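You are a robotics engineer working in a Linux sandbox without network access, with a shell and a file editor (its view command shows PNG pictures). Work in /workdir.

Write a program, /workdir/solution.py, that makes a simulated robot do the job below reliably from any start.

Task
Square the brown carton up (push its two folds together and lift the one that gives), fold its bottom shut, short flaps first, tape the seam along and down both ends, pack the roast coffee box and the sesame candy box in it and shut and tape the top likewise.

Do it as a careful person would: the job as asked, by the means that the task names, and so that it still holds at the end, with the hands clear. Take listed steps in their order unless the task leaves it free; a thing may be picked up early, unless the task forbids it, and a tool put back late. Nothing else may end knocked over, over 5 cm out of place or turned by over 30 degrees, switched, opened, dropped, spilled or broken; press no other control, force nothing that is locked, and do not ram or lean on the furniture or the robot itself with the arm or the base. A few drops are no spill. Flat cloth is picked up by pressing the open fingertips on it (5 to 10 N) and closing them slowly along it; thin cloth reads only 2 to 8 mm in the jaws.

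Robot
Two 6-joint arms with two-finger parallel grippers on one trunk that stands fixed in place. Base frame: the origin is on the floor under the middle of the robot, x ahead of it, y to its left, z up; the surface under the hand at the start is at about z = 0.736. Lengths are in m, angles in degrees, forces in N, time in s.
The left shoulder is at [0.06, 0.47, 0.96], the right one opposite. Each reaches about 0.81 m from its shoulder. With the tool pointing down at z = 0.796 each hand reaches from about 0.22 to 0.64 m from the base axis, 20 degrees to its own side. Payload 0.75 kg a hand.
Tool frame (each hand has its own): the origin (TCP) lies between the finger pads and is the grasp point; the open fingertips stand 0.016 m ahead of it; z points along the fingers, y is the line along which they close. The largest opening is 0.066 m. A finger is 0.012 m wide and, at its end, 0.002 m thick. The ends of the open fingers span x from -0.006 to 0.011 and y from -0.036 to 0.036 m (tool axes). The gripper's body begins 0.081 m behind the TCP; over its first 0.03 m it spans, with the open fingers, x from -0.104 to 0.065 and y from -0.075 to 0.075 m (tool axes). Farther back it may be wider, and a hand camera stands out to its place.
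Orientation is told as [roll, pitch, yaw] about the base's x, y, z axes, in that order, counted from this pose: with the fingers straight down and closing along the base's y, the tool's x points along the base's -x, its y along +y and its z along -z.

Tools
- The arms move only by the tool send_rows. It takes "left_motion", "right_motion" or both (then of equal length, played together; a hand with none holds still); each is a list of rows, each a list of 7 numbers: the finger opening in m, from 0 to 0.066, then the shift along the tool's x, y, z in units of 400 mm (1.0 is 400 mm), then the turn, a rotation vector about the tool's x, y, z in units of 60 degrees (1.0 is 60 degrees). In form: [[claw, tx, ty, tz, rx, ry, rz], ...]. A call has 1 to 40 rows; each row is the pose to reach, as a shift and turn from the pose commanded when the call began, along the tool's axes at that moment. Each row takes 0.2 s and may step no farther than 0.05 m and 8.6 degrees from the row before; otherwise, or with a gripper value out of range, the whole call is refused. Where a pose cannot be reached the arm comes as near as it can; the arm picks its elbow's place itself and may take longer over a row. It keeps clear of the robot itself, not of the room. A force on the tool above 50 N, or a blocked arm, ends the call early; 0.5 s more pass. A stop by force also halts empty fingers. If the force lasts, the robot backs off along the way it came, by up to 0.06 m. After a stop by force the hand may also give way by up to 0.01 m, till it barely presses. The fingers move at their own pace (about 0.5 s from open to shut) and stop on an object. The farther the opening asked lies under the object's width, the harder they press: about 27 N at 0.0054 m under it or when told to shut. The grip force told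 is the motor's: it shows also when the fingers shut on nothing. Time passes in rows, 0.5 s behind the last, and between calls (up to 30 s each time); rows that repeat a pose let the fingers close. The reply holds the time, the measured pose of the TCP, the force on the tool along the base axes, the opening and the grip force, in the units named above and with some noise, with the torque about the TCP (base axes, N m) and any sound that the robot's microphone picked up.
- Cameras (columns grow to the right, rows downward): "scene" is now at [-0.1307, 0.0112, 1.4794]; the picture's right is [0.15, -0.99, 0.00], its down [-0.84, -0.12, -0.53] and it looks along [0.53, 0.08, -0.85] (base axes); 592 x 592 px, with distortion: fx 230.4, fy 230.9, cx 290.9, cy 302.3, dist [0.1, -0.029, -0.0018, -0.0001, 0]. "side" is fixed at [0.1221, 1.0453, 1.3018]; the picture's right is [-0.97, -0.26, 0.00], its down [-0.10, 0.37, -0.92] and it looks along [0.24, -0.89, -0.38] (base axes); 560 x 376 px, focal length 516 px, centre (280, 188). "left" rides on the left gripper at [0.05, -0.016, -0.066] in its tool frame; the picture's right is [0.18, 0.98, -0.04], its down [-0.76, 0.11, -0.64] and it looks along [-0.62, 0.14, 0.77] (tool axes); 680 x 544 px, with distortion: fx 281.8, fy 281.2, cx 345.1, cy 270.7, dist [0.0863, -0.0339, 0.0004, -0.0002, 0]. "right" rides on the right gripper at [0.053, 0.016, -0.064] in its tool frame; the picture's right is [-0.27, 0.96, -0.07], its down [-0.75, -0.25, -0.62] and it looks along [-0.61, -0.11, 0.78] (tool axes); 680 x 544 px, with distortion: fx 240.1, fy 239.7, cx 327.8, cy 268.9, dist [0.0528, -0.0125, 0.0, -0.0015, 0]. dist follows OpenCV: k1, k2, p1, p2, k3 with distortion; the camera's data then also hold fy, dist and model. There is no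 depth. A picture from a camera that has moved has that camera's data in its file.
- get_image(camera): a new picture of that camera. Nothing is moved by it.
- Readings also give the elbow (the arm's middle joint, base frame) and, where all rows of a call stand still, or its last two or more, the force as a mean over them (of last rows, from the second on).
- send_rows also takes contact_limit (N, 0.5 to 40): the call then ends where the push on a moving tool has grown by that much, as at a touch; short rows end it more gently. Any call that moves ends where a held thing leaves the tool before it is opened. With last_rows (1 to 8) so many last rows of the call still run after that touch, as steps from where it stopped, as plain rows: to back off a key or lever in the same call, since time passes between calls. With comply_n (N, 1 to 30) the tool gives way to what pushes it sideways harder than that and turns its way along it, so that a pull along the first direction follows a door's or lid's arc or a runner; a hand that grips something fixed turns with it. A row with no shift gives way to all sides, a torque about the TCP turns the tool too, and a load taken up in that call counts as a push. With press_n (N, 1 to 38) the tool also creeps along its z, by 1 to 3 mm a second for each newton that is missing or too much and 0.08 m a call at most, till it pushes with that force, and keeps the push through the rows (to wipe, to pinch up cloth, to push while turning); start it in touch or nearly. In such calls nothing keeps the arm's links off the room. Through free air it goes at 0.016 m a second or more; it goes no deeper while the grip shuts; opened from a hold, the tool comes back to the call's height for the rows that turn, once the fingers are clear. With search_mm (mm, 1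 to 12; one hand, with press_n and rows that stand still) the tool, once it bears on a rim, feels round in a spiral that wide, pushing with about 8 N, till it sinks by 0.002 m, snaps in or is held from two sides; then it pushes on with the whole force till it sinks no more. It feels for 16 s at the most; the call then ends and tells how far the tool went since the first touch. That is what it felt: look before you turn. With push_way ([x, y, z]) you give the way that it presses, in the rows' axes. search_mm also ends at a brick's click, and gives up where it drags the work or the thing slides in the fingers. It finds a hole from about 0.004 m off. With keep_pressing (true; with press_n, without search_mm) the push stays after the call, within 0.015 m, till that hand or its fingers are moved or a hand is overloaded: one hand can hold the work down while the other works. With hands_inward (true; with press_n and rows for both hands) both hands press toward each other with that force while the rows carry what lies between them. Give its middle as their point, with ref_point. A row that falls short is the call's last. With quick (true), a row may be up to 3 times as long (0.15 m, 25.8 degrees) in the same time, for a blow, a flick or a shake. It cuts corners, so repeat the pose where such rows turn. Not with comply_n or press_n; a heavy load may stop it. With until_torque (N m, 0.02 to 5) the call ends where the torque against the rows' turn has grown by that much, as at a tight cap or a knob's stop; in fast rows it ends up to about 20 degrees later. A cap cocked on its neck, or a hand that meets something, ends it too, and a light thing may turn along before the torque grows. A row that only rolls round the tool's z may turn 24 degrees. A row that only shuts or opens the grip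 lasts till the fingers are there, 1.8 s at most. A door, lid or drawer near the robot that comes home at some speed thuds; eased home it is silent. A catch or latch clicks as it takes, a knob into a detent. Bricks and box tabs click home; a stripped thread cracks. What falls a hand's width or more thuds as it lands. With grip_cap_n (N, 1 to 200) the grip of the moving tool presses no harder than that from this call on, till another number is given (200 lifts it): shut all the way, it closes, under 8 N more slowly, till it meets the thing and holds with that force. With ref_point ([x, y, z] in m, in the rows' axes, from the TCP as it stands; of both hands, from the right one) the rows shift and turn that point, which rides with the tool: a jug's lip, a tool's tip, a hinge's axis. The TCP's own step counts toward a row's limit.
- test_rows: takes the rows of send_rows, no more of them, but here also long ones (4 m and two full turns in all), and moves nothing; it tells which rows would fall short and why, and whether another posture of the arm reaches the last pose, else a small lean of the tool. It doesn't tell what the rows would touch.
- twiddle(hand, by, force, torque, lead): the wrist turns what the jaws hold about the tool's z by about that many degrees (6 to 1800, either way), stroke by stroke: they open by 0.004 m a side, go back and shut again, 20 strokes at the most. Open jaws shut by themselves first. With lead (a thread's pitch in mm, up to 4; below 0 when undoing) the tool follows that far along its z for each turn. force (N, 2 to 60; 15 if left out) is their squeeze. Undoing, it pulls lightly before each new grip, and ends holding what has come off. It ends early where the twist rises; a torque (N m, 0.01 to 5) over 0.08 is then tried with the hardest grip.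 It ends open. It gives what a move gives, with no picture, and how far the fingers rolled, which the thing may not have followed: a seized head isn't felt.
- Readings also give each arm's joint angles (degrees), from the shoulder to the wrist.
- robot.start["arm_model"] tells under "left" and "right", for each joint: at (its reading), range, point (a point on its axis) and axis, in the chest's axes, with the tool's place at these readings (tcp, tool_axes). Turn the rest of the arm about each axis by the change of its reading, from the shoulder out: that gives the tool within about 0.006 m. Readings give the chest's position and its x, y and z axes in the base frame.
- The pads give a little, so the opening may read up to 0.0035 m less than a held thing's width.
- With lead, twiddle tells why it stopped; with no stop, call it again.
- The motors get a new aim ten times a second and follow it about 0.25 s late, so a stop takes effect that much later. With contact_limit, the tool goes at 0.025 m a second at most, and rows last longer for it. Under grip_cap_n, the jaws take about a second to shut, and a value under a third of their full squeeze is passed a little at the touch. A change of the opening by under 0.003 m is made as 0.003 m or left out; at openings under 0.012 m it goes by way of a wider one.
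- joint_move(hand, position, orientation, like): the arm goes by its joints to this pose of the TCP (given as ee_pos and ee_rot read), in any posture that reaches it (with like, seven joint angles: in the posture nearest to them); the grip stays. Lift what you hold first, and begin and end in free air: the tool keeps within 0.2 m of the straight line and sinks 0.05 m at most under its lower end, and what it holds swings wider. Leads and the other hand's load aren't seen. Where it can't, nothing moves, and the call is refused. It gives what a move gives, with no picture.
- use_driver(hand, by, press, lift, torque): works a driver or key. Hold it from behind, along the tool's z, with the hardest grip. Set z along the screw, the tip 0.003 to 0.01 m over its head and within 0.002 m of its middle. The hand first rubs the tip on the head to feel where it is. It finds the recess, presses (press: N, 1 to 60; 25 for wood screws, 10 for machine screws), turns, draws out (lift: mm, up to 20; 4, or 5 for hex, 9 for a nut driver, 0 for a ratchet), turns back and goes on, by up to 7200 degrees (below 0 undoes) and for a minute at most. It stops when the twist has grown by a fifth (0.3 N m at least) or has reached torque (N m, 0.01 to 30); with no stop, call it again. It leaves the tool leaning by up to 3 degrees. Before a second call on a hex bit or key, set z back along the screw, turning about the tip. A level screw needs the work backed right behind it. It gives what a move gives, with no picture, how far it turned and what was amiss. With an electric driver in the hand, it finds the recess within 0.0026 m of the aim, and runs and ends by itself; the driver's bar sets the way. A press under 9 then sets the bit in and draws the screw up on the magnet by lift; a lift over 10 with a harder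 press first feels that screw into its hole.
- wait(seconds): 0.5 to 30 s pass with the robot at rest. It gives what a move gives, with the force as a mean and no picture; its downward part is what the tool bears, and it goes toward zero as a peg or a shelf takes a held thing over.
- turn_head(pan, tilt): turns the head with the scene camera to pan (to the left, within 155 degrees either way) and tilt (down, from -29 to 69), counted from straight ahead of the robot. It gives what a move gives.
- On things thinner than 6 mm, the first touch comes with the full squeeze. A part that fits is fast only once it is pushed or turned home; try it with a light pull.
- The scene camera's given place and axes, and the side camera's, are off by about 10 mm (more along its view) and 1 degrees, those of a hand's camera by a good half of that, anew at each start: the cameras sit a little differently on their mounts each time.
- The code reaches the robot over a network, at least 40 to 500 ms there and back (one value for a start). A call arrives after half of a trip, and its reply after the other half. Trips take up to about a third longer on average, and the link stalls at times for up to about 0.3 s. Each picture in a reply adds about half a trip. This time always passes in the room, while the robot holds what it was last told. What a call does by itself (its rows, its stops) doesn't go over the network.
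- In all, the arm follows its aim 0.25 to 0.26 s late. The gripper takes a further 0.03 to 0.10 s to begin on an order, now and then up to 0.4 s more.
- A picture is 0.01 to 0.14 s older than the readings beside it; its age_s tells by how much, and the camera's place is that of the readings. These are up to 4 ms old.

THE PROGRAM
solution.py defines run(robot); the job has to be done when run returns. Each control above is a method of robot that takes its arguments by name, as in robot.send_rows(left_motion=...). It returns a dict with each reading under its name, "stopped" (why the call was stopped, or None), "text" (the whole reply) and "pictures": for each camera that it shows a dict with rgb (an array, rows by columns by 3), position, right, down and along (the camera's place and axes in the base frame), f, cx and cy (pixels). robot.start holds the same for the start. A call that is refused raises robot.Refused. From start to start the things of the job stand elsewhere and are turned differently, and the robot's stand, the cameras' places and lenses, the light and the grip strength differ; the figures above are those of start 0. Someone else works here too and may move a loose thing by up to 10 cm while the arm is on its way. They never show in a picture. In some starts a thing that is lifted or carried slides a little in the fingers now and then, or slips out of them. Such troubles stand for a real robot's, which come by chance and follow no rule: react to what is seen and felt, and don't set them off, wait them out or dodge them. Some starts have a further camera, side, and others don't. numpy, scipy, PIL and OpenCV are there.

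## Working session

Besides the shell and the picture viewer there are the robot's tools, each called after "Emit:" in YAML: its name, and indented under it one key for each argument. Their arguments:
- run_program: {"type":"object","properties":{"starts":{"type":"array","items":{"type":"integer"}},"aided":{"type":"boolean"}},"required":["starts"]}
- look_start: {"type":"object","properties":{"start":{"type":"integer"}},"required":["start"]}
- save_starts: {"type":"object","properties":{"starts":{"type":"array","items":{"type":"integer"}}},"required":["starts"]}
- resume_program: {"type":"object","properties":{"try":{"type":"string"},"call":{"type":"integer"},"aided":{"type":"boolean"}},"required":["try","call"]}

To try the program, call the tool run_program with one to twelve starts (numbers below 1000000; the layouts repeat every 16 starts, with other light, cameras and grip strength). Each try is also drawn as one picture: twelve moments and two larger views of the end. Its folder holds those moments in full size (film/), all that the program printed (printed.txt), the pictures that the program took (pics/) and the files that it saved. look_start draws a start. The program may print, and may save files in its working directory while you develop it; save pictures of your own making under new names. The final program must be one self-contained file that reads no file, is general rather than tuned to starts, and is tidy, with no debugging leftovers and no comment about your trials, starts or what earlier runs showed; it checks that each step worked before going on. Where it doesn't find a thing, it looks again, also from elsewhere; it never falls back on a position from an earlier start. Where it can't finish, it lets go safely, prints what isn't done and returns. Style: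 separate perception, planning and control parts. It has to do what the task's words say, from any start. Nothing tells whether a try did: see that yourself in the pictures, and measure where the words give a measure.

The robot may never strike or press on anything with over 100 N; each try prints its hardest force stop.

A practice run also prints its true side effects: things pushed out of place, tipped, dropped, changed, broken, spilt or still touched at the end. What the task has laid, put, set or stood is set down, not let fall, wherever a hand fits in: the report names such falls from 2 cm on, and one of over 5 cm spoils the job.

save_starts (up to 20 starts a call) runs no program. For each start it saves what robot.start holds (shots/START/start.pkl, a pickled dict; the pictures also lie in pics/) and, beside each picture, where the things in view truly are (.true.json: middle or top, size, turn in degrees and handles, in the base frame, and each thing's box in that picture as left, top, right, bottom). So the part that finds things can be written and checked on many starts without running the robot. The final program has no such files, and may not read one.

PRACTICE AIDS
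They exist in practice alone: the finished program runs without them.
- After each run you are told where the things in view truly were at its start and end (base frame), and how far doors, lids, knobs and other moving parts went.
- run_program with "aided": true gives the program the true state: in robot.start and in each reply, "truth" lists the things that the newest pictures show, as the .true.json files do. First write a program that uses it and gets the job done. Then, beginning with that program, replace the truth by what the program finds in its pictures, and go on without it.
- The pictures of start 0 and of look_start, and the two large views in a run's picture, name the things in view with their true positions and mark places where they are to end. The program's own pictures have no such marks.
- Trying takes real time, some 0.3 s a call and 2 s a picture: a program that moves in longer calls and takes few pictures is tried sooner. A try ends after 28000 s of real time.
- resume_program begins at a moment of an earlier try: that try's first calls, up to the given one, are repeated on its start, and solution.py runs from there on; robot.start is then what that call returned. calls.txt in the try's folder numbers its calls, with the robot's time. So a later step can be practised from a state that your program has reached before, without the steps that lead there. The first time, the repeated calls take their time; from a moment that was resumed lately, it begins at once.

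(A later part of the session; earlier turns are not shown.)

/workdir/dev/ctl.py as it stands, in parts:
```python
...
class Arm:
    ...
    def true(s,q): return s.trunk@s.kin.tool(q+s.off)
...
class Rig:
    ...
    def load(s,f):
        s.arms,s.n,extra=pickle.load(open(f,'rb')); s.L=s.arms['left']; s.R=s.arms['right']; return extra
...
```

```bash
cd /workdir; sed -n 1,300p src/h_job.py
```

```text
# ----------------------------------------------------------------------------
# The job
# ----------------------------------------------------------------------------

SHUT = (90, 90, 90, 90)
BOX_SQUEEZE, FULL_SQUEEZE = 11, 200

LYING_SPREAD = (0.02, 0.02, 0, 0, 0, 5, 6, 0, 0, 0, 0)
HANGING_SPREAD = (0.02, 0.02, 0.01, 10, 10, 10, 10, 0, 0, 0, 0)
STANDING_SPREAD = (0.025, 0.025, 0, 0, 0, 10, 8, 3, 3, 3, 3)
OPEN_SPREAD = (0.025, 0.025, 0, 0, 0, 8, 1.5, 3, 3, 8, 6)
SHUT_SPREAD = (0.025, 0.025, 0, 0, 0, 8, 1.5, 0, 0, 0, 0)


def require(condition, complaint):
    if not condition:
        raise Failure(complaint)


def close_to(a, b, distance, angle):
    return norm((a - b)[:3, 3]) < distance and norm(rotation_between(a, b)) < angle


class Workshop:
    """What is known of the bench and the things on it, and how the arms get about among them."""

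    def __init__(self, robot):
        self.rig = Rig(robot)
        self.sight = Sight(self.rig)
        self.left, self.right = self.rig.arms
        self.room = self.place = None
        self.flat = self.carton = self.gun = None
        self.boxes = {}

    def things(self, *but):
        """The bulk of the things that lie on the bench, without the named ones."""
        bulks = {name: box.shape() for name, box in self.boxes.items()}
        if self.gun is not None:
            bulks["gun"] = gun_bulk(self.gun)
        if self.carton or self.flat is not None:
            bulks["carton"] = self.carton.shape() if self.carton else flat_bulk(self.flat)
        return [solid for name, bulk in bulks.items() if name not in but for solid in bulk]

    def views_of(self, name, *arms):
        return [view.without(self.things(name)) for view in self.sight.look(*arms)]

    def see_flat(self, *arms):
        base = find_flat_carton(self.views_of("carton", *arms), self.room.bench)
        require(base is not None, "the flat carton is not to be seen")
        self.flat, self.carton = base, None
        return base

    def see_carton(self, guess, spread, *arms, resting=True):
        carton = find_carton(self.views_of("carton", *arms), guess, spread, self.room.bench if resting else None)
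        require(carton, "the carton does not look as it should")
        self.flat, self.carton = None, carton
        return carton

    def see_box(self, name, *arms):
        box = find_box(self.views_of(name, *arms), self.room.bench, name)
        require(box, f"the {name} is not to be seen")
        self.boxes[name] = box
        return box

    def see_gun(self, *arms):
        base = find_gun(self.views_of("gun", *arms), self.room.bench)
        require(base is not None, "the tape gun is not to be seen")
        self.gun = base
        return base

    def survey(self, view, bench):
        """Finds the gun, the boxes and the bench's extent in a view in which the flat carton is known."""
        self.boxes, self.gun = {}, find_gun([view.without(flat_shape(self.flat))], bench)
        require(self.gun is not None, "the tape gun is not to be seen")
        for name in 2 * list(BOX_SIZES):
            box = find_box([view.without(self.things(name))], bench, name)
            if box:
                self.boxes[name] = box
        require(len(self.boxes) == len(BOX_SIZES), "a box is not to be seen")
        self.room = Room(bench, *survey_bench(view, bench, self.things()))

    def swing(self, arm, goal, grip=None):
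        """Takes an arm to these joint angles, round whatever is in the way and never turning its load over."""
        arm.ease()
        other = self.rig.other(arm)
        cuboids, others = self.things(), other.spheres(other.q)
        route = find_route(arm.spheres, lambda spheres: self.room.clearances(spheres, cuboids, others),
                           lambda q: arm.model.tool(q)[2, :3] @ arm.cargo.top > -0.2, arm.aim_q, goal)
        require(route, f"the {arm.name} arm finds no way")
        self.rig.swing(arm, route, grip)

    def travel(self, arm, *poses, grip=None):
        """Takes a hand to the first pose, in a posture from which it can go on through the others."""
        path = best_path(arm.model, list(poses), arm.aim_q)
        require(path, f"the {arm.name} hand cannot reach {poses[-1][:3, 3].round(2)}")
        self.swing(arm, path[0], grip)

    def park(self, *arms):
        for arm in arms:
            self.swing(arm, PARKED)


class Job(Workshop):
    """The steps of the job. Each one looks first, and checks what it has done."""

    def __init__(self, robot):
        super().__init__(robot)
        self.gun_home = self.gun_grip = self.held_box = None

    # Getting ready

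    def calibrate(self):
        self.rig.call("turn_head", pan=0, tilt=55)
        for arm in self.rig.arms:
            self.rig.anchor(arm)
        self.rig.play({arm: [(PARKED, OPEN, np.zeros(3))] for arm in self.rig.arms})
        shots = [self.sight.shot()]
        scene = shots[0][2]
        self.flat = before = find_flat_carton([scene], BENCH_HEIGHT, 0.015)
        require(before is not None, "the flat carton is not to be seen")
        self.survey(scene, before[2, 3])
        target, cuboids = flat_middle(before)[:3, 3], self.things()
        for arm in self.rig.arms:
            candidates = viewpoints(arm.model, target, (0.22, 0.38),
                                    lambda q: self.room.clearances(arm.spheres(q), cuboids).min() > 0.06, 90)
            for q in telling_views(arm.model, candidates, target, 8):
                self.swing(arm, q)
                self.rig.wait(0.5)
                shots.append(self.sight.shot(arm))
            self.park(arm)
        require(close_to(before, self.see_flat(), 0.003, 1), "the carton was moved while it was measured")
        calibration = Calibration({arm.name: arm.told for arm in self.rig.arms}, scene.camera, before)
        require(np.percentile(calibration.solve(shots), 25) > 0.5, "the cameras do not agree")
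        self.sight.scene_camera, self.flat = calibration.scene, placed(calibration.base)
        for arm in self.rig.arms:
            arm.model = calibration.arms[arm.name]

    def make_room(self):
        """Chooses the work place, and sets the boxes down beside it ready for packing."""
        self.survey(self.sight.look()[0], self.flat[2, 3])
        self.place = choose_place(self.room, self.right.model, self.gun)
        waiting = list(BOX_SIZES)
        while waiting:
            waiting.sort(key=lambda name: -max((grasp[0] for grasp in self.grasps(self.left, name, SHIFTING_GRIPS)), default=-99))
            self.attempt(self.set_aside, waiting.pop(0))

    # Boxes

    def grasps(self, arm, name, grips):
        cuboids = self.things(name)
        return box_grasps(arm.model, self.boxes[name], lambda spheres: self.room.clearances(spheres, cuboids), grips)

    def take_box(self, arm, name, grips):
        for _ in range(3):
            grasps = self.grasps(arm, name, grips)
            require(grasps, f"the {arm.name} hand cannot take the {name}")
            _, expected, grip = grasps[0]
            self.travel(arm, backed(expected.base @ grip, 0.1), expected.base @ grip, grip=OPEN)
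            box = self.see_box(name, arm)
            box = replace(box, base=box.base @ turn_z(180 * (box.base[:3, 0] @ expected.base[:3, 0] < 0)))
            if close_to(box.base, expected.base, 0.015, 12):
                break
        else:
            raise Failure(f"the {name} does not stay in its place")
        grip = raised(grip, box.size[2] - expected.size[2])
        tool = box.base @ grip
        self.rig.steer(arm.to(backed(tool, 0.04), tool), most=2, speed=0.08)
        self.rig.move(arm.to(grip=0), hold=5, grip_cap_n=BOX_SQUEEZE)
        require(abs(arm.gap + 0.002 - box.size[1]) < 0.007, f"the fingers missed the {name}")
        self.held_box = self.boxes.pop(name), grip
        arm.cargo = Cargo(filling_spheres(box.shape(), tool), tool[2, :3], 5000 * box.size.prod())
        self.rig.move(arm.to(raised(tool, 0.04)), speed=0.06)

    def release_box(self, arm):
        self.held_box, arm.cargo = None, arm.NOTHING
        self.rig.move(arm.to())
        self.rig.move(arm.to(grip=min(OPEN, arm.gap + 0.014)), hold=2)
        self.rig.move(arm.to(), grip_cap_n=FULL_SQUEEZE)

    def put_box(self, arm, places):
        box, grip = self.held_box
        base = next((base for base in places
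                     if best_path(arm.model, [raised(base @ grip, 0.04), base @ grip, backed(base @ grip, 0.08)], PARKED)), None)
        require(base is not None, f"there is no room for the {box.name}")
        self.travel(arm, raised(base @ grip, 0.04), base @ grip)
        self.rig.steer(arm.to(raised(base @ grip, 0.012), raised(base @ grip, -0.001)), most=3)
        self.release_box(arm)
        self.boxes[box.name] = replace(box, base=base)
        self.rig.move(arm.to(backed(arm.aim, 0.08), grip=OPEN))

    def set_aside(self, name):
        box = self.see_box(name)
        if not self.grasps(self.left, name, SHIFTING_GRIPS):
            self.park(self.left)
            self.take_box(self.right, name, SHIFTING_GRIPS)
            self.put_box(self.right, relay_places(self.room, self.left.model, box, self.things()))
            self.park(self.right)
        self.take_box(self.left, name, SHIFTING_GRIPS)
        self.put_box(self.left, parking_places(self.room, self.left.model, self.place, box, self.things()))

    # Squaring the carton up

    def drag(self, holds, start, end):
        """Slides the flat carton under fingertips; holds gives each arm's pose on it."""
        for arm, tool in holds.items():
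            self.travel(arm, raised(tool, 0.05), tool, end @ inverse(start) @ tool, grip=OPEN)
        if close_to(self.see_flat(), start, 0.01, 3):
            self.rig.move(*(arm.to(tool) for arm, tool in holds.items()), speed=0.06)
            self.rig.move(*(arm.to(push=-3 * Z) for arm in holds))
            middles = [blend(flat_middle(start), flat_middle(end), share) for share in (0.3, 0.65, 1)]
            self.rig.steer(*(arm.to(*(middle @ inverse(flat_middle(start)) @ tool for middle in middles))
                             for arm, tool in holds.items()), most=2, speed=0.07)
            for arm in holds:
                arm.ease()
            self.rig.move(*(arm.to(raised(arm.aim, 0.06), push=0) for arm in holds))

    def lay_out(self):
        """Brings the flat carton to where both hands reach its folds."""
        goal = opening_base(self.place)
        for _ in range(8):
            base = self.see_flat()
            way, turn = (flat_middle(goal) - flat_middle(base))[:3, 3], wrap(heading(goal) - heading(base))
            if norm(way) < 0.012 and abs(turn) < 4:
                return
            if norm(way) > 0.06:
                arm = min(self.rig.arms, key=lambda arm: norm(arm.model.shoulder - flat_middle(base)[:3, 3]))
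                self.park(self.rig.other(arm))
                homeward = unit((arm.model.shoulder - flat_middle(goal)[:3, 3]) * (1, 1, 0))
                self.drag({arm: pressing(base, homeward, 0)}, base, shift(*way) @ base)
            else:
                turn /= np.ceil(abs(turn) / 50 + 1e-6)
                outward = turn_z(-turn / 2)[:3, 1]
                self.drag({self.right: pressing(base, -outward, 0.11), self.left: pressing(base, outward, 0.11)},
                          base, shift(*way) @ flat_middle(base) @ turn_z(turn) @ shift(-WIDTH / 2))
        raise Failure("the flat carton does not follow the fingers")

    def open_up(self):
        """Pushes the two folds together and lifts the right one, which gives; the right hand stays on it."""
        rig, left, right = self.rig, self.left, self.right
        self.lay_out()
        base = self.flat
        self.travel(left, at_left_fold(base, 0.02, 0.06), at_left_fold(base), grip=OPEN)
        self.travel(right, raised(at_right_fold(base, 2, 0.02), 0.055), at_right_fold(base, 2),
                    at_right_fold(base, 88, lean=45), grip=OPEN)
        require(close_to(self.see_flat(left, right), base, 0.015, 4), "the flat carton was moved")
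        base, along = self.flat, self.flat[:3, 0]
        rig.move(left.to(grip=0), right.to(grip=0))
        rig.steer(left.to(at_left_fold(base, 0.018, 0.006), at_left_fold(base, 0.008)),
                  right.to(at_right_fold(base, 2, 0.014), at_right_fold(base, 2, 0.007)), most=1.5)
        rig.move(left.to(at_left_fold(base)), right.to(at_right_fold(base, 2)), speed=0.03)
        rig.move(left.to(push=5 * along), right.to(push=-5 * along))
        rig.move(right.to(raised(right.aim, 0.02)), speed=0.03)

        def span():
            return norm(apply(left.pose, TIP * Z) - apply(right.pose, TIP * Z))

        flat_span = span()
        for force in (11, 14, 17):
            rig.move(left.to(push=force * along), right.to(push=-force * along))
        for force in (12, 20, 25):
            rig.move(left.to(push=force * along), right.to(at_right_fold(base, 30), push=-force * along), speed=0.04)
            if span() < flat_span - 0.007:
                break
        require(0.007 < flat_span - span() < 0.05, "the carton did not give")
        rig.move(left.to(at_left_fold(base, 0, 0.004, 44), push=6 * along),
                 right.to(at_right_fold(base, 40), push=-6 * along), speed=0.04)
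        rig.move(left.to(push=along), right.to(*(at_right_fold(base, corner, lean=45) for corner in (50, 60, 70, 80, 88)),
                                               push=-along), speed=0.06)
        rig.move(right.to(push=-6 * Z))
        rig.move(left.to(at_left_fold(base, 0.03, 0.01, 44), at_left_fold(base, 0.08, 0.1, 55), push=0))
        require(self.see_carton(Carton.lying(base, 88), LYING_SPREAD).corner > 75, "the carton fell flat again")

    def stand_up(self):
        """Takes the lying carton by a short bottom flap and stands it on its top flaps."""
        rig, left, right, carton = self.rig, self.left, self.right, self.carton
        hold = pinching(carton, -1, 38, 0.018, 0.107)
        goal = Carton(raised(self.place, HALF_TUBE) @ turn_z(-10), 55)
        first, last = carton.end_wall(-1), goal.end_wall(-1)

        def tool(share, lift):
            middle = first[:3, 3] + share * (last - first)[:3, 3]
            middle[2] = self.room.bench + lift + SIDE * cos(90 * share) + HALF_TUBE * sin(90 * share)
            turn = heading(first) + share * wrap(heading(last) - heading(first))
            return shift(*middle) @ turn_z(turn) @ turn_x(90 - 90 * share) @ inverse(first) @ hold

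        way = [tool(share, 0.03) for share in (0.05, 0.25, 0.5, 0.75, 1)]
        self.travel(left, backed(hold, 0.055), hold, *way, grip=0.045)
        rig.steer(left.to(backed(hold, 0.04), hold), most=2, speed=0.08)
        self.pinch(left)
        rig.move(right.to(push=0))
        outward = carton.middle[:3, 0]
        rig.move(right.to(shift(*0.04 * outward + 0.01 * Z) @ right.aim, shift(*0.13 * outward + 0.1 * Z) @ right.aim), speed=0.08)
        self.park(right)
        rig.move(left.to(*way), speed=0.08)
        guess = Carton(raised(last, 0.03) @ inverse(Carton(np.eye(4), 66).end_wall(-1)), 66)
        hanging = self.see_carton(guess, HANGING_SPREAD, resting=False)
        goal = replace(goal, corner=hanging.corner)
        down = goal.middle @ inverse(hanging.middle) @ left.pose
```

```bash
cd /workdir; sed -n 300,582p src/h_job.py
```

```text
        down = goal.middle @ inverse(hanging.middle) @ left.pose
        rig.move(left.to(raised(down, 0.02)), speed=0.06)
        rig.move(left.to(down), speed=0.03)
        rig.move(left.to(grip=0.035), hold=2)
        rig.move(left.to(raised(down, 0.06)))
        self.see_carton(goal, STANDING_SPREAD)

    def pinch(self, *arms):
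        for arm in arms:
            arm.ease()
        self.rig.move(*(arm.to(grip=0) for arm in arms), hold=2)
        require(all(PINCHED[0] < arm.gap < PINCHED[1] for arm in arms), "the fingers missed a flap")

    def take_flaps(self, spread, holds):
        """Pinches upright flaps from above; holds gives, for each arm, its pose as a function of the carton."""
        for _ in range(3):
            expected = self.carton
            for arm, hold in holds.items():
                self.travel(arm, raised(hold(expected), 0.07), hold(expected), grip=0.045)
            carton = self.see_carton(expected, spread, *holds)
            if close_to(carton.middle, expected.middle, 0.02, 10):
                self.rig.steer(*(arm.to(raised(hold(carton), 0.05), hold(carton)) for arm, hold in holds.items()), most=2, speed=0.08)
                return self.pinch(*holds)
        raise Failure("the carton does not stay in its place")

    def square_up(self):
        """Bends the corners past square until they no longer spring back; the left hand keeps its hold."""
        rig, left, right = self.rig, self.left, self.right
        holds = {left: lambda carton: pinching(carton, -1, 6), right: lambda carton: pinching(carton, 1, -25)}

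        def carry(*stages):
            cartons = [Carton(raised(self.place, HALF_TUBE + lift) @ turn_z(turn), corner) for turn, corner, lift in stages]
            rig.move(*(arm.to(*map(hold, cartons)) for arm, hold in holds.items()), speed=0.08)
            return cartons[-1]

        for corner in (148, 160, 168):
            self.take_flaps(STANDING_SPREAD, holds)
            carry((-35, 100, 0.004), (-60, 125, 0.004), (-70, corner, 0.004))
            rig.wait(15)
            goal = carry((-60, 125, 0.004), (-35, 100, 0.004), (0, 90, 0.004), (0, 90, 0))
            rig.move(left.to(grip=0.04), right.to(grip=0.04), hold=2)
            rig.move(left.to(raised(left.aim, 0.07)), right.to(raised(right.aim, 0.07)))
            if abs(self.see_carton(goal, STANDING_SPREAD).corner - 90) < 5:
                return
        raise Failure("the carton does not stay square")

    # Folding

    def fold_short_flaps(self):
        rig, left, right = self.rig, self.left, self.right
        self.take_flaps(OPEN_SPREAD, {left: lambda carton: pinching(carton, -1, 12, 0.01, 0.087)})
        rig.move(left.to(push=-10 * Z))
        rim = self.carton.rim
        if self.carton.upper[2] < -20:
            way = [on_right_flap(rim, *stage) for stage in
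                   ((-68, 0.11, 12), (-58, 0.068, 10), (-35, 0.065, 8), (-15, 0.065, 6), (0, 0.065, 8), (9, 0.065, 15))]
            self.travel(right, *way, grip=OPEN)
            rig.move(right.to(*way[1:3]), speed=0.07)
            rig.steer(left.to(), right.to(*way[3:]), most=5)
            left.ease()
            right.ease()
            rig.move(right.to(on_right_flap(rim, -35, 0.085, 12)))
            self.carton = replace(self.carton, upper=(0, 0, -9, self.carton.upper[3]))
        self.travel(right, raised(on_far_flap(rim, -22, 0.06), 0.05), on_far_flap(rim, -12, 0.055),
                    on_far_flap(rim, 99, 0.044), grip=0.05)
        rig.move(right.to(on_far_flap(rim, -12, 0.055)))
        rig.steer(right.to(*(on_far_flap(rim, angle, 0.055 - angle / 9000) for angle in (10, 30, 50, 70, 86, 99))), again=1)
        right.ease(keep_force=True)
        rig.move(left.to(push=0))
        rig.move(left.to(grip=0.02), hold=1)
        rig.move(left.to(on_near_flap(rim, -10, 0.055), grip=OPEN), speed=0.05)
        rig.steer(left.to(*(on_near_flap(rim, angle, 0.055 - angle / 12000) for angle in (10, 30, 50, 70, 90, 100))), right.to())
        rig.steer(left.to(on_near_flap(rim, 98, 0.075), on_short_flaps(rim, 10)), right.to(), speed=0.04, again=1)
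        right.ease()
        rig.move(right.to(raised(right.aim, 0.05), leaning(rim, (0.14, -0.04, 0.11), 15, -45), push=0), speed=0.08)
        rig.move(left.to(on_short_flaps(rim, 16)),
                 right.to(raised(on_right_flap(rim, -50, 0.1, 35, 0.08), 0.08), on_right_flap(rim, -40, 0.085, 12), grip=OPEN), turn=35)
        self.see_carton(replace(self.carton, upper=(96, 96, *self.carton.upper[2:])), OPEN_SPREAD)

    def fold_long_flaps(self):
        """Ends with the open left hand astride the seam, holding both long flaps down."""
        rig, left, right, rim = self.rig, self.left, self.right, self.carton.rim

        def fold_right(*stages, push=0):
            rig.steer(left.to(on_short_flaps(rim, 16)), right.to(*(on_right_flap(rim, *stage) for stage in stages), push=push), most=7)

        fold_right((-15, 0.068, 6), (0, 0.067, 8), (12, 0.065, 19), (25, 0.063, 32), (38, 0.061, 42), (50, 0.058, 48))
        require(norm(right.lag) < 0.015, "the right long flap is jammed")
        fold_right((63, 0.052, 48), (76, 0.046, 46), (90, 0.043, 44), push=-5 * Z)
        left.ease()
        right.ease()
        rig.move(right.to(push=-26 * Z))
        rig.move(right.to(on_right_flap(rim, 90, 0.033, 33), on_right_flap(rim, 90, 0.024, 24)), speed=0.04)
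        rig.move(left.to(leaning(rim, (0, 0.02, 0.04), 0, 16), leaning(rim, (-0.02, 0.04, 0.11), -10, 22), grip=0.04), speed=0.08)
        rig.move(left.to(raised(on_left_flap(rim, -25, 0.06), 0.05), on_left_flap(rim, -25, 0.064), grip=OPEN), turn=35)
        rig.steer(left.to(*(on_left_flap(rim, angle, 0.064) for angle in (-2, 8, 18, 30, 45))), most=7)
        require(norm(left.lag) < 0.015, "the left long flap is jammed")
        rig.steer(left.to(on_left_flap(rim, 60, 0.058), on_left_flap(rim, 75, 0.05), on_left_flap(rim, 90, 0.046)), most=9)
        left.ease()
        rig.move(left.to(push=-14 * Z))
        rig.move(left.to(on_left_flap(rim, 90, 0.046, -0.06)), speed=0.04)
        rig.move(left.to(push=-28 * Z))
        rig.move(right.to(push=0))
        rig.move(right.to(shift(0, -0.1, 0.05) @ right.aim))
        self.see_carton(replace(self.carton, upper=SHUT), SHUT_SPREAD)

    # Taping

    def take_gun(self):
        rig, right = self.rig, self.right
        for _ in range(3):
            expected = self.gun
            self.travel(right, backed(expected @ GUN_GRIP, 0.13), expected @ GUN_GRIP, raised(expected @ GUN_GRIP, 0.06), grip=OPEN)
            if close_to(self.see_gun(right), expected, 0.015, 8):
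                break
        else:
            raise Failure("the tape gun does not stay in its place")
        tool = self.gun @ GUN_GRIP
        rig.steer(right.to(backed(tool, 0.06), backed(tool, 0.012), tool, grip=0.05), most=2, speed=0.08)
        rig.move(right.to(grip=0), hold=4)
        require(0.016 < right.gap < 0.028, "the fingers missed the tape gun")
        self.gun_home, self.gun = self.gun, None
        self.hold_gun(GUN_GRIP)
        rig.move(right.to(raised(tool, 0.06)), speed=0.04)
        self.hold_gun(shift(*GUN_HOLD) @ turn_y(-8) @ shift(*-GUN_HOLD) @ GUN_GRIP)

    def hold_gun(self, grip):
        self.gun_grip = grip
        self.right.cargo = Cargo(filling_spheres(gun_bulk(np.eye(4)), grip), grip[2, :3], GUN_WEIGHT,
                                 apply(inverse(grip), GUN_MIDDLE), apply(inverse(grip), ROLLER))

    def see_held_gun(self):
        views = self.views_of("gun", self.right)
        base = find_held_gun(views, self.right.pose @ inverse(self.gun_grip))
        require(base is not None, "the tape gun does not sit in the hand")
        self.hold_gun(inverse(base) @ self.right.pose)

    def return_gun(self):
        rig, right = self.rig, self.right
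        tool = self.gun_home @ self.gun_grip
        self.travel(right, raised(tool, 0.05), tool, backed(tool, 0.1))
        rig.steer(right.to(raised(tool, 0.015), tool), most=3, speed=0.04)
        self.gun, self.gun_grip, right.cargo = self.gun_home, None, right.NOTHING
        rig.move(right.to(), hold=1)
        rig.move(right.to(grip=0.05), hold=2)
        rig.move(right.to(backed(tool, 0.1)))

    def tape(self):
        """Lays one strip up the far end, along the seam and down the near end, and cuts it."""
        rig, left, right, rim = self.rig, self.left, self.right, self.carton.rim
        far, wall = rim[:3, 0], END + ROLLER_RADIUS

        def tool(along, height, tilt=0):
            return rolling(rim, along, height, tilt) @ self.gun_grip

        def roll(along, height, tilt, push):
            rig.move(right.to(tool(along, height, tilt), push=push), speed=0.035)

        self.travel(right, shift(*-0.13 * rim[:3, 1]) @ tool(0.14, 0.02), tool(0.14, -TAIL), tool(0, 0), tool(-wall, -TAIL, 58))
        self.see_held_gun()
        rig.steer(right.to(shift(*-0.08 * rim[:3, 1]) @ tool(0.145, -0.02), tool(0.14, -TAIL)), most=2, speed=0.08)
        roll(wall, -TAIL, 0, 0)
        roll(wall, -TAIL, 0, -6 * far)
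        right.ease()
        rig.listen()
        for height in (-0.035, -0.02, 0):
            roll(wall, height, 0, -6 * far)
        for angle in (25, 50, 75):
            roll(END + ROLLER_RADIUS * cos(angle), 0.002 + ROLLER_RADIUS * sin(angle), 0, -6 * (cos(angle) * far + sin(angle) * Z))
        roll(0.105, ROLLER_RADIUS, 0, -8 * Z)
        roll(0.06, ROLLER_RADIUS, 0, -8 * Z)
        roll(0.02, ROLLER_RADIUS, 5, -12 * Z)
        require("rip" in rig.listen(), "the tape did not take")
        rig.move(left.to(push=0))
        rig.move(left.to(raised(left.aim, 0.03), shift(*0.13 * rim[:3, 1]) @ raised(left.aim, 0.05)))
        self.travel(left, backed(beside_seam(rim, 0.04), 0.02), beside_seam(rim, 0), grip=0)
        rig.move(left.to(beside_seam(rim, 0.02), beside_seam(rim, 0.003)), speed=0.06)
        rig.move(left.to(push=-25 * Z))
        for along, tilt in ((-0.03, 25), (-0.08, 45), (-0.11, 58)):
            roll(along, ROLLER_RADIUS, tilt, -6 * Z)
        roll(-wall, 0.004, 58, -2 * Z)
        roll(-wall, -0.004, 58, 4 * far)
        for height in (-0.02, -0.035, -TAIL):
            roll(-wall, height, 58, 6 * far)
        rig.listen()
        for tilt in (45, 40, 35, 30):
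            roll(-wall, -TAIL, tilt, 4 * far)
            if "snap" in rig.listen():
                break
        else:
            raise Failure("the tape was not cut")
        rig.move(right.to(tool(-0.15, 0.01 - TAIL, tilt), tool(-0.16, 0.04, tilt), push=0), speed=0.05)
        rig.move(left.to(push=0))
        rig.move(left.to(backed(left.aim, 0.1)))

    def seal(self):
        self.fold_short_flaps()
        self.fold_long_flaps()
        self.take_gun()
        self.tape()
        self.return_gun()
        self.check_seal()

    def check_seal(self):
        rim = self.see_carton(self.carton, SHUT_SPREAD).rim
        view = self.views_of("carton")[0]
        seam = apply(rim, [(along, across, CARD / 2) for along in np.linspace(-0.1, 0.1, 21) for across in (-0.006, 0.006)])
        end = apply(rim, [(-END, 0, -depth) for depth in np.linspace(0.008, 0.03, 6)])
        require(min(taped_share(view, seam), taped_share(view, end)) > 0.8, "the seam is not taped all along")

    # Packing

    def turn_over(self):
        rig, left, right = self.rig, self.left, self.right
        hands = ((left, 1), (right, -1))
        stages = ((0, 0.115), (20, 0.15), (45, 0.162), (90, 0.155), (135, 0.162), (160, 0.15), (180, 0.11))
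        foot = raised(self.carton.middle, -HALF_TUBE)
        for arm, side in hands:
            self.travel(arm, clamping(foot, side, 0, 0.12, 0.035), *(clamping(foot, side, *stage) for stage in stages),
                        grip=0.05 * (side > 0))
        require(close_to(raised(self.see_carton(self.carton, SHUT_SPREAD).middle, -HALF_TUBE), foot, 0.015, 6), "the carton was moved")
        foot = raised(self.carton.middle, -HALF_TUBE)
        rig.steer(*(arm.to(clamping(foot, side, 0, 0.092, 0.012)) for arm, side in hands), most=2)
        rig.move(*(arm.to(clamping(foot, side, 0, 0.092)) for arm, side in hands), speed=0.04)
        rig.move(*(arm.to(push=-10 * side * foot[:3, 1]) for arm, side in hands))
        rig.move(*(arm.to(*(clamping(foot, side, *stage) for stage in stages)) for arm, side in hands), speed=0.08)
        rig.move(*(arm.to(clamping(foot, side, 180, 0.086)) for arm, side in hands), speed=0.03)
        rig.move(left.to(push=0), right.to(push=0))
        rig.move(*(arm.to(clamping(foot, side, 180, 0.09, 0.02), clamping(foot, side, 180, 0.15, 0.04)) for arm, side in hands), speed=0.06)
        self.see_carton(Carton(foot, lower=90), OPEN_SPREAD)

    def splay(self):
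        """Bends the long flaps outward so that a hand gets in, and brings the carton back to the work place."""
        rig, left, right = self.rig, self.left, self.right
        self.take_flaps(OPEN_SPREAD, {left: lambda carton: splaying(carton.rim, 1, -carton.upper[3]),
                                      right: lambda carton: splaying(carton.rim, -1, -carton.upper[2])})
        goal = Carton(raised(self.place, HALF_SHUT), upper=(0, 0, -43, -12), lower=90)

        def bend(*angles):
            rig.move(left.to(*(splaying(goal.rim, 1, angle / 3) for angle in angles)),
                     right.to(*(splaying(goal.rim, -1, angle) for angle in angles)), speed=0.08)

        bend(25, 50, 78)
        rig.wait(8)
        bend(60, 42)
        rig.move(left.to(grip=0.03), right.to(grip=0.03), hold=2)
        rig.move(left.to(backed(left.aim, 0.07)), right.to(backed(right.aim, 0.1)))
        require(self.see_carton(goal, OPEN_SPREAD).upper[2] < -28, "the long flap does not stay aside")

    def pack(self, name, along):
        rig, left = self.rig, self.left
        self.see_box(name)
        if not self.grasps(left, name, PACKING_GRIPS):
            self.set_aside(name)
        self.take_box(left, name, PACKING_GRIPS)
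        grip = self.held_box[1]

        def tool(along, height):
            return self.carton.middle @ shift(along, 0, height + 2 * CARD - HALF_SHUT) @ turn_z(90) @ grip

        self.travel(left, tool(0, 0.2), tool(along, 0))
        self.see_carton(self.carton, OPEN_SPREAD)
        rig.steer(left.to(tool(0, 0.18), tool(0, 0.11), tool(0, 0.06), tool(along, 0.05), tool(along, 0)), most=2, speed=0.07)
        require(abs(left.lag[2]) < 0.008, f"the {name} does not go in")
        self.release_box(left)
        rig.move(left.to(tool(along, 0.035), tool(0, 0.05), tool(0, 0.19)), speed=0.08)

    # Keeping order

    def attempt(self, step, *arguments):
        step(*arguments)

    def steps(self):
        return [("measure the arms", self.calibrate), ("make room", self.make_room), ("open", self.open_up),
                ("stand", self.stand_up), ("square", self.square_up),
                ("short", self.fold_short_flaps), ("long", self.fold_long_flaps), ("gun", self.take_gun), ("tape", self.tape),
                ("back", self.return_gun), ("check", self.check_seal), ("turn", self.turn_over), ("splay", self.splay),
                ("candy", lambda: self.pack("sesame candy box", -0.031)), ("coffee", lambda: self.pack("roast coffee box", 0.031)),
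                ("short2", self.fold_short_flaps), ("long2", self.fold_long_flaps), ("gun2", self.take_gun), ("tape2", self.tape),
                ("back2", self.return_gun), ("check2", self.check_seal), ("park", lambda: self.park(self.left, self.right))]


PINCHED = (-1, 0.008)
```

```bash
cd /workdir; python3 -c "
import json
d=json.load(open('shots/1/pics/000_scene.true.json'))
for t in d['things']: print(t)
print([k for k in d])
"; grep -n "def standing" -A22 dev/ctl.py; grep -n "def tell" -A25 dev/ctl.py; grep -n "def begin" -A25 dev/ctl.py; tail -5 runs/055_start1/calls.txt; ls runs/055_start1
```

```text
{'name': 'brown carton', 'centre': [0.355, -0.009, 0.745], 'size': [0.22, 0.101, 0.004], 'yaw': -109.0, 'tilt': 0, 'foot_top_z': [0.743, 0.746]}
{'name': 'roast coffee box', 'centre': [0.574, 0.076, 0.774], 'size': [0.124, 0.054, 0.062], 'yaw': 138.0, 'tilt': 0, 'foot_top_z': [0.743, 0.805], 'box': [271, 226, 304, 261]}
{'name': 'brown carton inside', 'top': [0.313, 0.005, 0.821], 'size': [0.208, 0.138], 'yaw': -109.0}
{'name': 'sesame candy box', 'centre': [0.395, 0.201, 0.764], 'size': [0.114, 0.052, 0.041], 'yaw': 95.0, 'tilt': 0, 'foot_top_z': [0.743, 0.784], 'box': [233, 272, 269, 293]}
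{'name': 'brown carton back wall', 'centre': [0.307, -0.152, 0.754], 'moves': 'turns', 'axis': [-0.95, 0.32, 0.0], 'pivot': [0.272, -0.256, 0.752], 'now': 178.0, 'shut_open': [90.0, 0.0], 'box': [319, 284, 389, 325]}
{'name': 'brown carton back top flap', 'centre': [0.392, -0.18, 0.754], 'handles': [[0.42, -0.189, 0.754]], 'moves': 'turns', 'axis': [0.32, 0.95, 0.0], 'pivot': [0.355, -0.168, 0.754], 'now': 0.0, 'shut_open': [90.0, 0.0], 'box': [327, 268, 391, 298]}
{'name': 'brown carton back bottom flap', 'centre': [0.223, -0.123, 0.754], 'handles': [[0.184, -0.148, 0.754]], 'moves': 'turns', 'axis': [-0.32, -0.95, 0.0], 'pivot': [0.259, -0.135, 0.754], 'now': 0.0, 'shut_open': [90.0, 0.0], 'box': [313, 308, 384, 329]}
{'name': 'brown carton front top flap', 'centre': [0.439, -0.038, 0.745], 'handles': [[0.467, -0.047, 0.745]], 'moves': 'turns', 'axis': [-0.32, -0.95, 0.0], 'pivot': [0.403, -0.025, 0.745], 'now': 0.0, 'shut_open': [90.0, 0.0], 'box': [298, 261, 332, 284]}
{'name': 'brown carton left wall', 'centre': [0.366, 0.024, 0.751], 'moves': 'turns', 'axis': [-0.95, 0.32, 0.0], 'pivot': [0.342, -0.047, 0.752], 'now': 2.0, 'shut_open': [90.0, 0.0], 'box': [278, 276, 326, 306]}
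{'name': 'brown carton front bottom flap', 'centre': [0.271, 0.019, 0.745], 'handles': [[0.254, 0.062, 0.745]], 'moves': 'turns', 'axis': [0.32, 0.95, 0.0], 'pivot': [0.307, 0.007, 0.745], 'now': 0.0, 'shut_open': [90.0, 0.0], 'box': [269, 309, 319, 329]}
{'name': 'brown carton left top flap', 'centre': [0.447, -0.003, 0.751], 'handles': [[0.475, -0.013, 0.751]], 'moves': 'turns', 'axis': [0.32, 0.95, -0.03], 'pivot': [0.41, 0.009, 0.751], 'now': 0.0, 'shut_open': [90.0, 0.0], 'box': [288, 261, 331, 284]}
{'name': 'brown carton left bottom flap', 'centre': [0.286, 0.051, 0.751], 'handles': [[0.25, 0.038, 0.752]], 'moves': 'turns', 'axis': [-0.32, -0.95, 0.03], 'pivot': [0.322, 0.039, 0.751], 'now': 0.0, 'shut_open': [90.0, 0.0], 'box': [270, 297, 319, 325]}
{'name': 'red tape gun', 'centre': [0.488, -0.407, 0.772], 'size': [0.307, 0.125, 0.058], 'yaw': 14.0, 'tilt': 0, 'foot_top_z': [0.743, 0.801], 'handles': [[0.401, -0.446, 0.772]], 'box': [394, 222, 449, 292]}
['time_s', 'things']
147:def standing(g,zt=0.7427):
148-    """upside-down carton from truth: frame at centre on table (x along front wall), theta, corners"""
149-    g.pic('scene'); t=g.thing('brown carton'); w=g.thing('brown carton left wall') or g.thing('brown carton right wall'); th=w['now']
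150-    F=shift(*t['centre'][:2],zt)@turn_z(t['yaw'])@shift(0,0.002); e=0.15*np.array([cos(th),sin(th),0])
151-    return F@shift(*e/2),th,apply(F,[-0.11*X,0.11*X,0.11*X+e,-0.11*X+e])
152-def flap(g,name):
153-    """hinge frame: x inward, z up"""
154-    t=g.thing('brown carton '+name+' flap'); a=unit(t['axis']); p=np.array(t['pivot']); p=p+a*((t['centre']-p)@a)
155-    return frame(p,Z,x=np.cross(a,Z))
156-def onflap(F,ang,r,out=0.006,y=0): return apply(F@turn_y(ang),(-out,y,r))
157-def truth(k):
158-    import json,glob
159-    return {t['name']:t for f in sorted(glob.glob(f'/workdir/shots/{k}/pics/*.true.json')) for t in json.load(open(f))['things']}
118:    def tell(s,tag=''):
119-        print(tag,s.n,'|',' | '.join(f"{h[0]} p{a.pose[:3,3]} e{((a.pose-a.aim)[:3,3]*1e3).round(0)} F{a.force.round(0)} g{a.gap*1e3:.1f}" for h,a in s.arms.items()),'|',s.angles())
120-def tip(p,z,x=None,y=None): return frame(p,z,x,y)@shift(0,0,-0.016)
121-
122-def begin(robot,k=1,state=None):
123-    g=Rig(robot,pickle.load(open(f'/workdir/dev/cal{k}.pkl','rb')),pickle.load(open(f'/workdir/shots/{k}/start.pkl','rb')))
124-    g.x=g.load('/workdir/runs/'+state) if state else {}
125-    import atexit; atexit.register(lambda:pickle.dump(g.log,open('log.pkl','wb')))
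126-    return g
127-def brief(t): return t and (t['centre'],t['yaw'],t.get('tilt'))
128-def campose(p):
129-    R=np.c_[p['right'],p['down'],p['along']]; u,_,v=np.linalg.svd(R); return pose(p['position'],u@v)
130-def shot(g,h,name):
131-    """picture with true camera pose saved"""
132-    p=g.pic(h)[0]; a=g.arms[h]; T=a.pose@a.camfix
133-    p=dict(p,position=T[:3,3],right=T[:3,0],down=T[:3,1],along=T[:3,2],tool=a.pose,truth=g.truth)
134-    pickle.dump(p,open(f'shot_{name}.pkl','wb')); cv2.imwrite(f'shot_{name}.png',p['rgb'][:,:,::-1]); return p
135-def look(g,h,cam,target,up,name=None,v=(-0.3,0,1)):
136-    a=g.arms[h]; R=frame((0,0,0),np.array(target)-cam,x=np.array(up,float))@frame((0,0,0),v,x=X).T
137-    T=shift(*cam)@R@shift(-0.052,0.016 if h=='left' else -0.016,0.065); g.jump(h,T)
138-    if name: return shot(g,h,name)
139-def scene(g,name,cam='scene'):
140-    p=g.pic(cam)[0]; pickle.dump(dict(p,truth=g.truth),open(f'shot_{name}.pkl','wb')); cv2.imwrite(f'shot_{name}.png',p['rgb'][:,:,::-1]); return p
141-def gunrel(g,H,tag=''):
142-    """H: tool pose in gun frame"""
143-    g.pic('scene'); t=g.thing('red tape gun')
122:def begin(robot,k=1,state=None):
123-    g=Rig(robot,pickle.load(open(f'/workdir/dev/cal{k}.pkl','rb')),pickle.load(open(f'/workdir/shots/{k}/start.pkl','rb')))
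124-    g.x=g.load('/workdir/runs/'+state) if state else {}
125-    import atexit; atexit.register(lambda:pickle.dump(g.log,open('log.pkl','wb')))
126-    return g
127-def brief(t): return t and (t['centre'],t['yaw'],t.get('tilt'))
128-def campose(p):
129-    R=np.c_[p['right'],p['down'],p['along']]; u,_,v=np.linalg.svd(R); return pose(p['position'],u@v)
130-def shot(g,h,name):
131-    """picture with true camera pose saved"""
132-    p=g.pic(h)[0]; a=g.arms[h]; T=a.pose@a.camfix
133-    p=dict(p,position=T[:3,3],right=T[:3,0],down=T[:3,1],along=T[:3,2],tool=a.pose,truth=g.truth)
134-    pickle.dump(p,open(f'shot_{name}.pkl','wb')); cv2.imwrite(f'shot_{name}.png',p['rgb'][:,:,::-1]); return p
135-def look(g,h,cam,target,up,name=None,v=(-0.3,0,1)):
136-    a=g.arms[h]; R=frame((0,0,0),np.array(target)-cam,x=np.array(up,float))@frame((0,0,0),v,x=X).T
137-    T=shift(*cam)@R@shift(-0.052,0.016 if h=='left' else -0.016,0.065); g.jump(h,T)
138-    if name: return shot(g,h,name)
139-def scene(g,name,cam='scene'):
140-    p=g.pic(cam)[0]; pickle.dump(dict(p,truth=g.truth),open(f'shot_{name}.pkl','wb')); cv2.imwrite(f'shot_{name}.png',p['rgb'][:,:,::-1]); return p
141-def gunrel(g,H,tag=''):
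142-    """H: tool pose in gun frame"""
143-    g.pic('scene'); t=g.thing('red tape gun')
144-    if not t: g.pic('right'); t=g.thing('red tape gun')
145-    I=H@inverse(g.R.pose); c=apply(I,t['centre'])-[0,0,0.029]; h=apply(I,t['handles'][0])-[-0.094,-0.017,0.029]
146-    print(tag,g.n,'gun dev centre',(c*1e3).round(0),'handle',(h*1e3).round(0),'tilt',t['tilt'],'F',g.R.force.round(1),'T',g.R.torque.round(2),'gap',round(g.R.gap*1e3,1),'dq',(g.R.q-g.R.qa).round(1))
147-def standing(g,zt=0.7427):
64 107.3 s send_rows
65 109.1 s send_rows
66 111.3 s send_rows
67 112.5 s send_rows
68 112.6 s get_image
calls.txt
film
film.png
log.pkl
pics
printed.txt
shot_flat.pkl
shot_flat.png
shot_lpinch.pkl
shot_lpinch.png
shot_over.pkl
shot_over.png
shot_pinched.pkl
shot_pinched.png
shot_pressed.pkl
shot_pressed.png
shot_roff.pkl
shot_roff.png
shot_square.pkl
shot_square.png
shot_stood.pkl
shot_stood.png
shot_th40.pkl
shot_th40.png
shot_th88.pkl
shot_th88.png
shot_up1.pkl
shot_up1.png
shot_up10.pkl
shot_up10.png
shot_up3.pkl
shot_up3.png
shot_up5.pkl
shot_up5.png
shot_up7.pkl
shot_up7.png
shot_up9.pkl
shot_up9.png
shot_yawed.pkl
shot_yawed.png
solution.py
state_pressed.pkl
state_square.pkl
state_stood.pkl
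```

```bash
cd /workdir/dev; (timeout 560 python3 dry2.py 0 2 3 4 5 6 7 8 > /tmp/d1.txt 2>&1 &) ; timeout 560 python3 dry2.py 9 10 11 12 13 14 15 > /tmp/d2.txt 2>&1; sleep 20; cat /tmp/d1.txt /tmp/d2.txt
```

```text
0 [0.375 0.   ] ok 328c 1970r 8s gun:deckr@418=-7 back:deckr@445=-37 turn:deckr@518=-13 gun2:deckr@418=-7 back2:deckr@445=-37 park:deckr@102=-14
2 [0.395 0.   ] FAIL back the right arm finds no way [440, 98, 91, 19] 170c 912r 4s 
3 [0.425 0.   ] FAIL square the right hand cannot reach [ 0.53 -0.04  1.03] [341] 69c 383r 3s 
4 [0.375 0.04 ] FAIL square the right hand cannot reach [0.48 0.   1.04] [341] 83c 506r 3s 
5 [0.375 0.   ] ok 328c 1982r 8s gun:deckr@418=-16 back:deckr@445=-42 turn:deckr@518=-21 gun2:deckr@418=-16 back2:deckr@445=-42 park:deckr@102=-26
6 [0.375 0.   ] ok 330c 2045r 8s stand:deckl@290=-0
7 [0.385 0.   ] FAIL coffee the left hand cannot reach [ 0.4  -0.03  0.8 ] [577, 560, 97, 19] 227c 1369r 5s 
8 [0.375 0.   ] ok 330c 2054r 9s stand:deckl@290=-0 gun:deckr@418=-69 gun:deckr@419=-55 gun:deckr@423=-55 tape:deckr@458=-18 back:deckr@440=-59 back:deckr@441=-58 back:deckr@443=-59 back:deckr@444=-59 back:deckr@445=-81 turn:deckr@518=-37 gun2:deckr@418=-69 gun2:deckr@419=-55 gun2:deckr@423=-55 tape2:deckr@458=-18 back2:deckr@440=-59 back2:deckr@441=-58 back2:deckr@443=-59 back2:deckr@444=-59 back2:deckr@445=-81 park:deckr@102=-41
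{'make room': 111, 'open': 164, 'stand': 89, 'square': 59, 'short': 97, 'long': 113, 'gun': 41, 'tape': 225, 'back': 78, 'check': 0, 'turn': 137, 'splay': 93, 'candy': 81, 'coffee': 86, 'short2': 158, 'long2': 110, 'gun2': 42, 'tape2': 218, 'back2': 78, 'check2': 0, 'park': 58}
9 [0.375 0.   ] ok 336c 2008r 7s 
10 [0.365 0.   ] ok 323c 2004r 10s 
11 [0.375 0.   ] ok 328c 1962r 8s 
12 [0.385 0.   ] ok 336c 2002r 7s coffee:reachl@560=0
13 [0.375 0.   ] ok 329c 1960r 8s 
14 [0.375 0.   ] ok 322c 1994r 9s stand:deckl@290=-5 gun:deckr@418=-28 back:deckr@445=-51 turn:deckr@518=-28 gun2:deckr@418=-28 back2:deckr@445=-51 park:deckr@102=-33
15 [0.375 0.   ] ok 329c 1962r 8s make room:deckl@147=-3
{'make room': 115, 'open': 156, 'stand': 90, 'square': 59, 'short': 97, 'long': 113, 'gun': 38, 'tape': 208, 'back': 58, 'check': 0, 'turn': 130, 'splay': 93, 'candy': 87, 'coffee': 87, 'short2': 155, 'long2': 112, 'gun2': 39, 'tape2': 208, 'back2': 51, 'check2': 0, 'park': 52}
```

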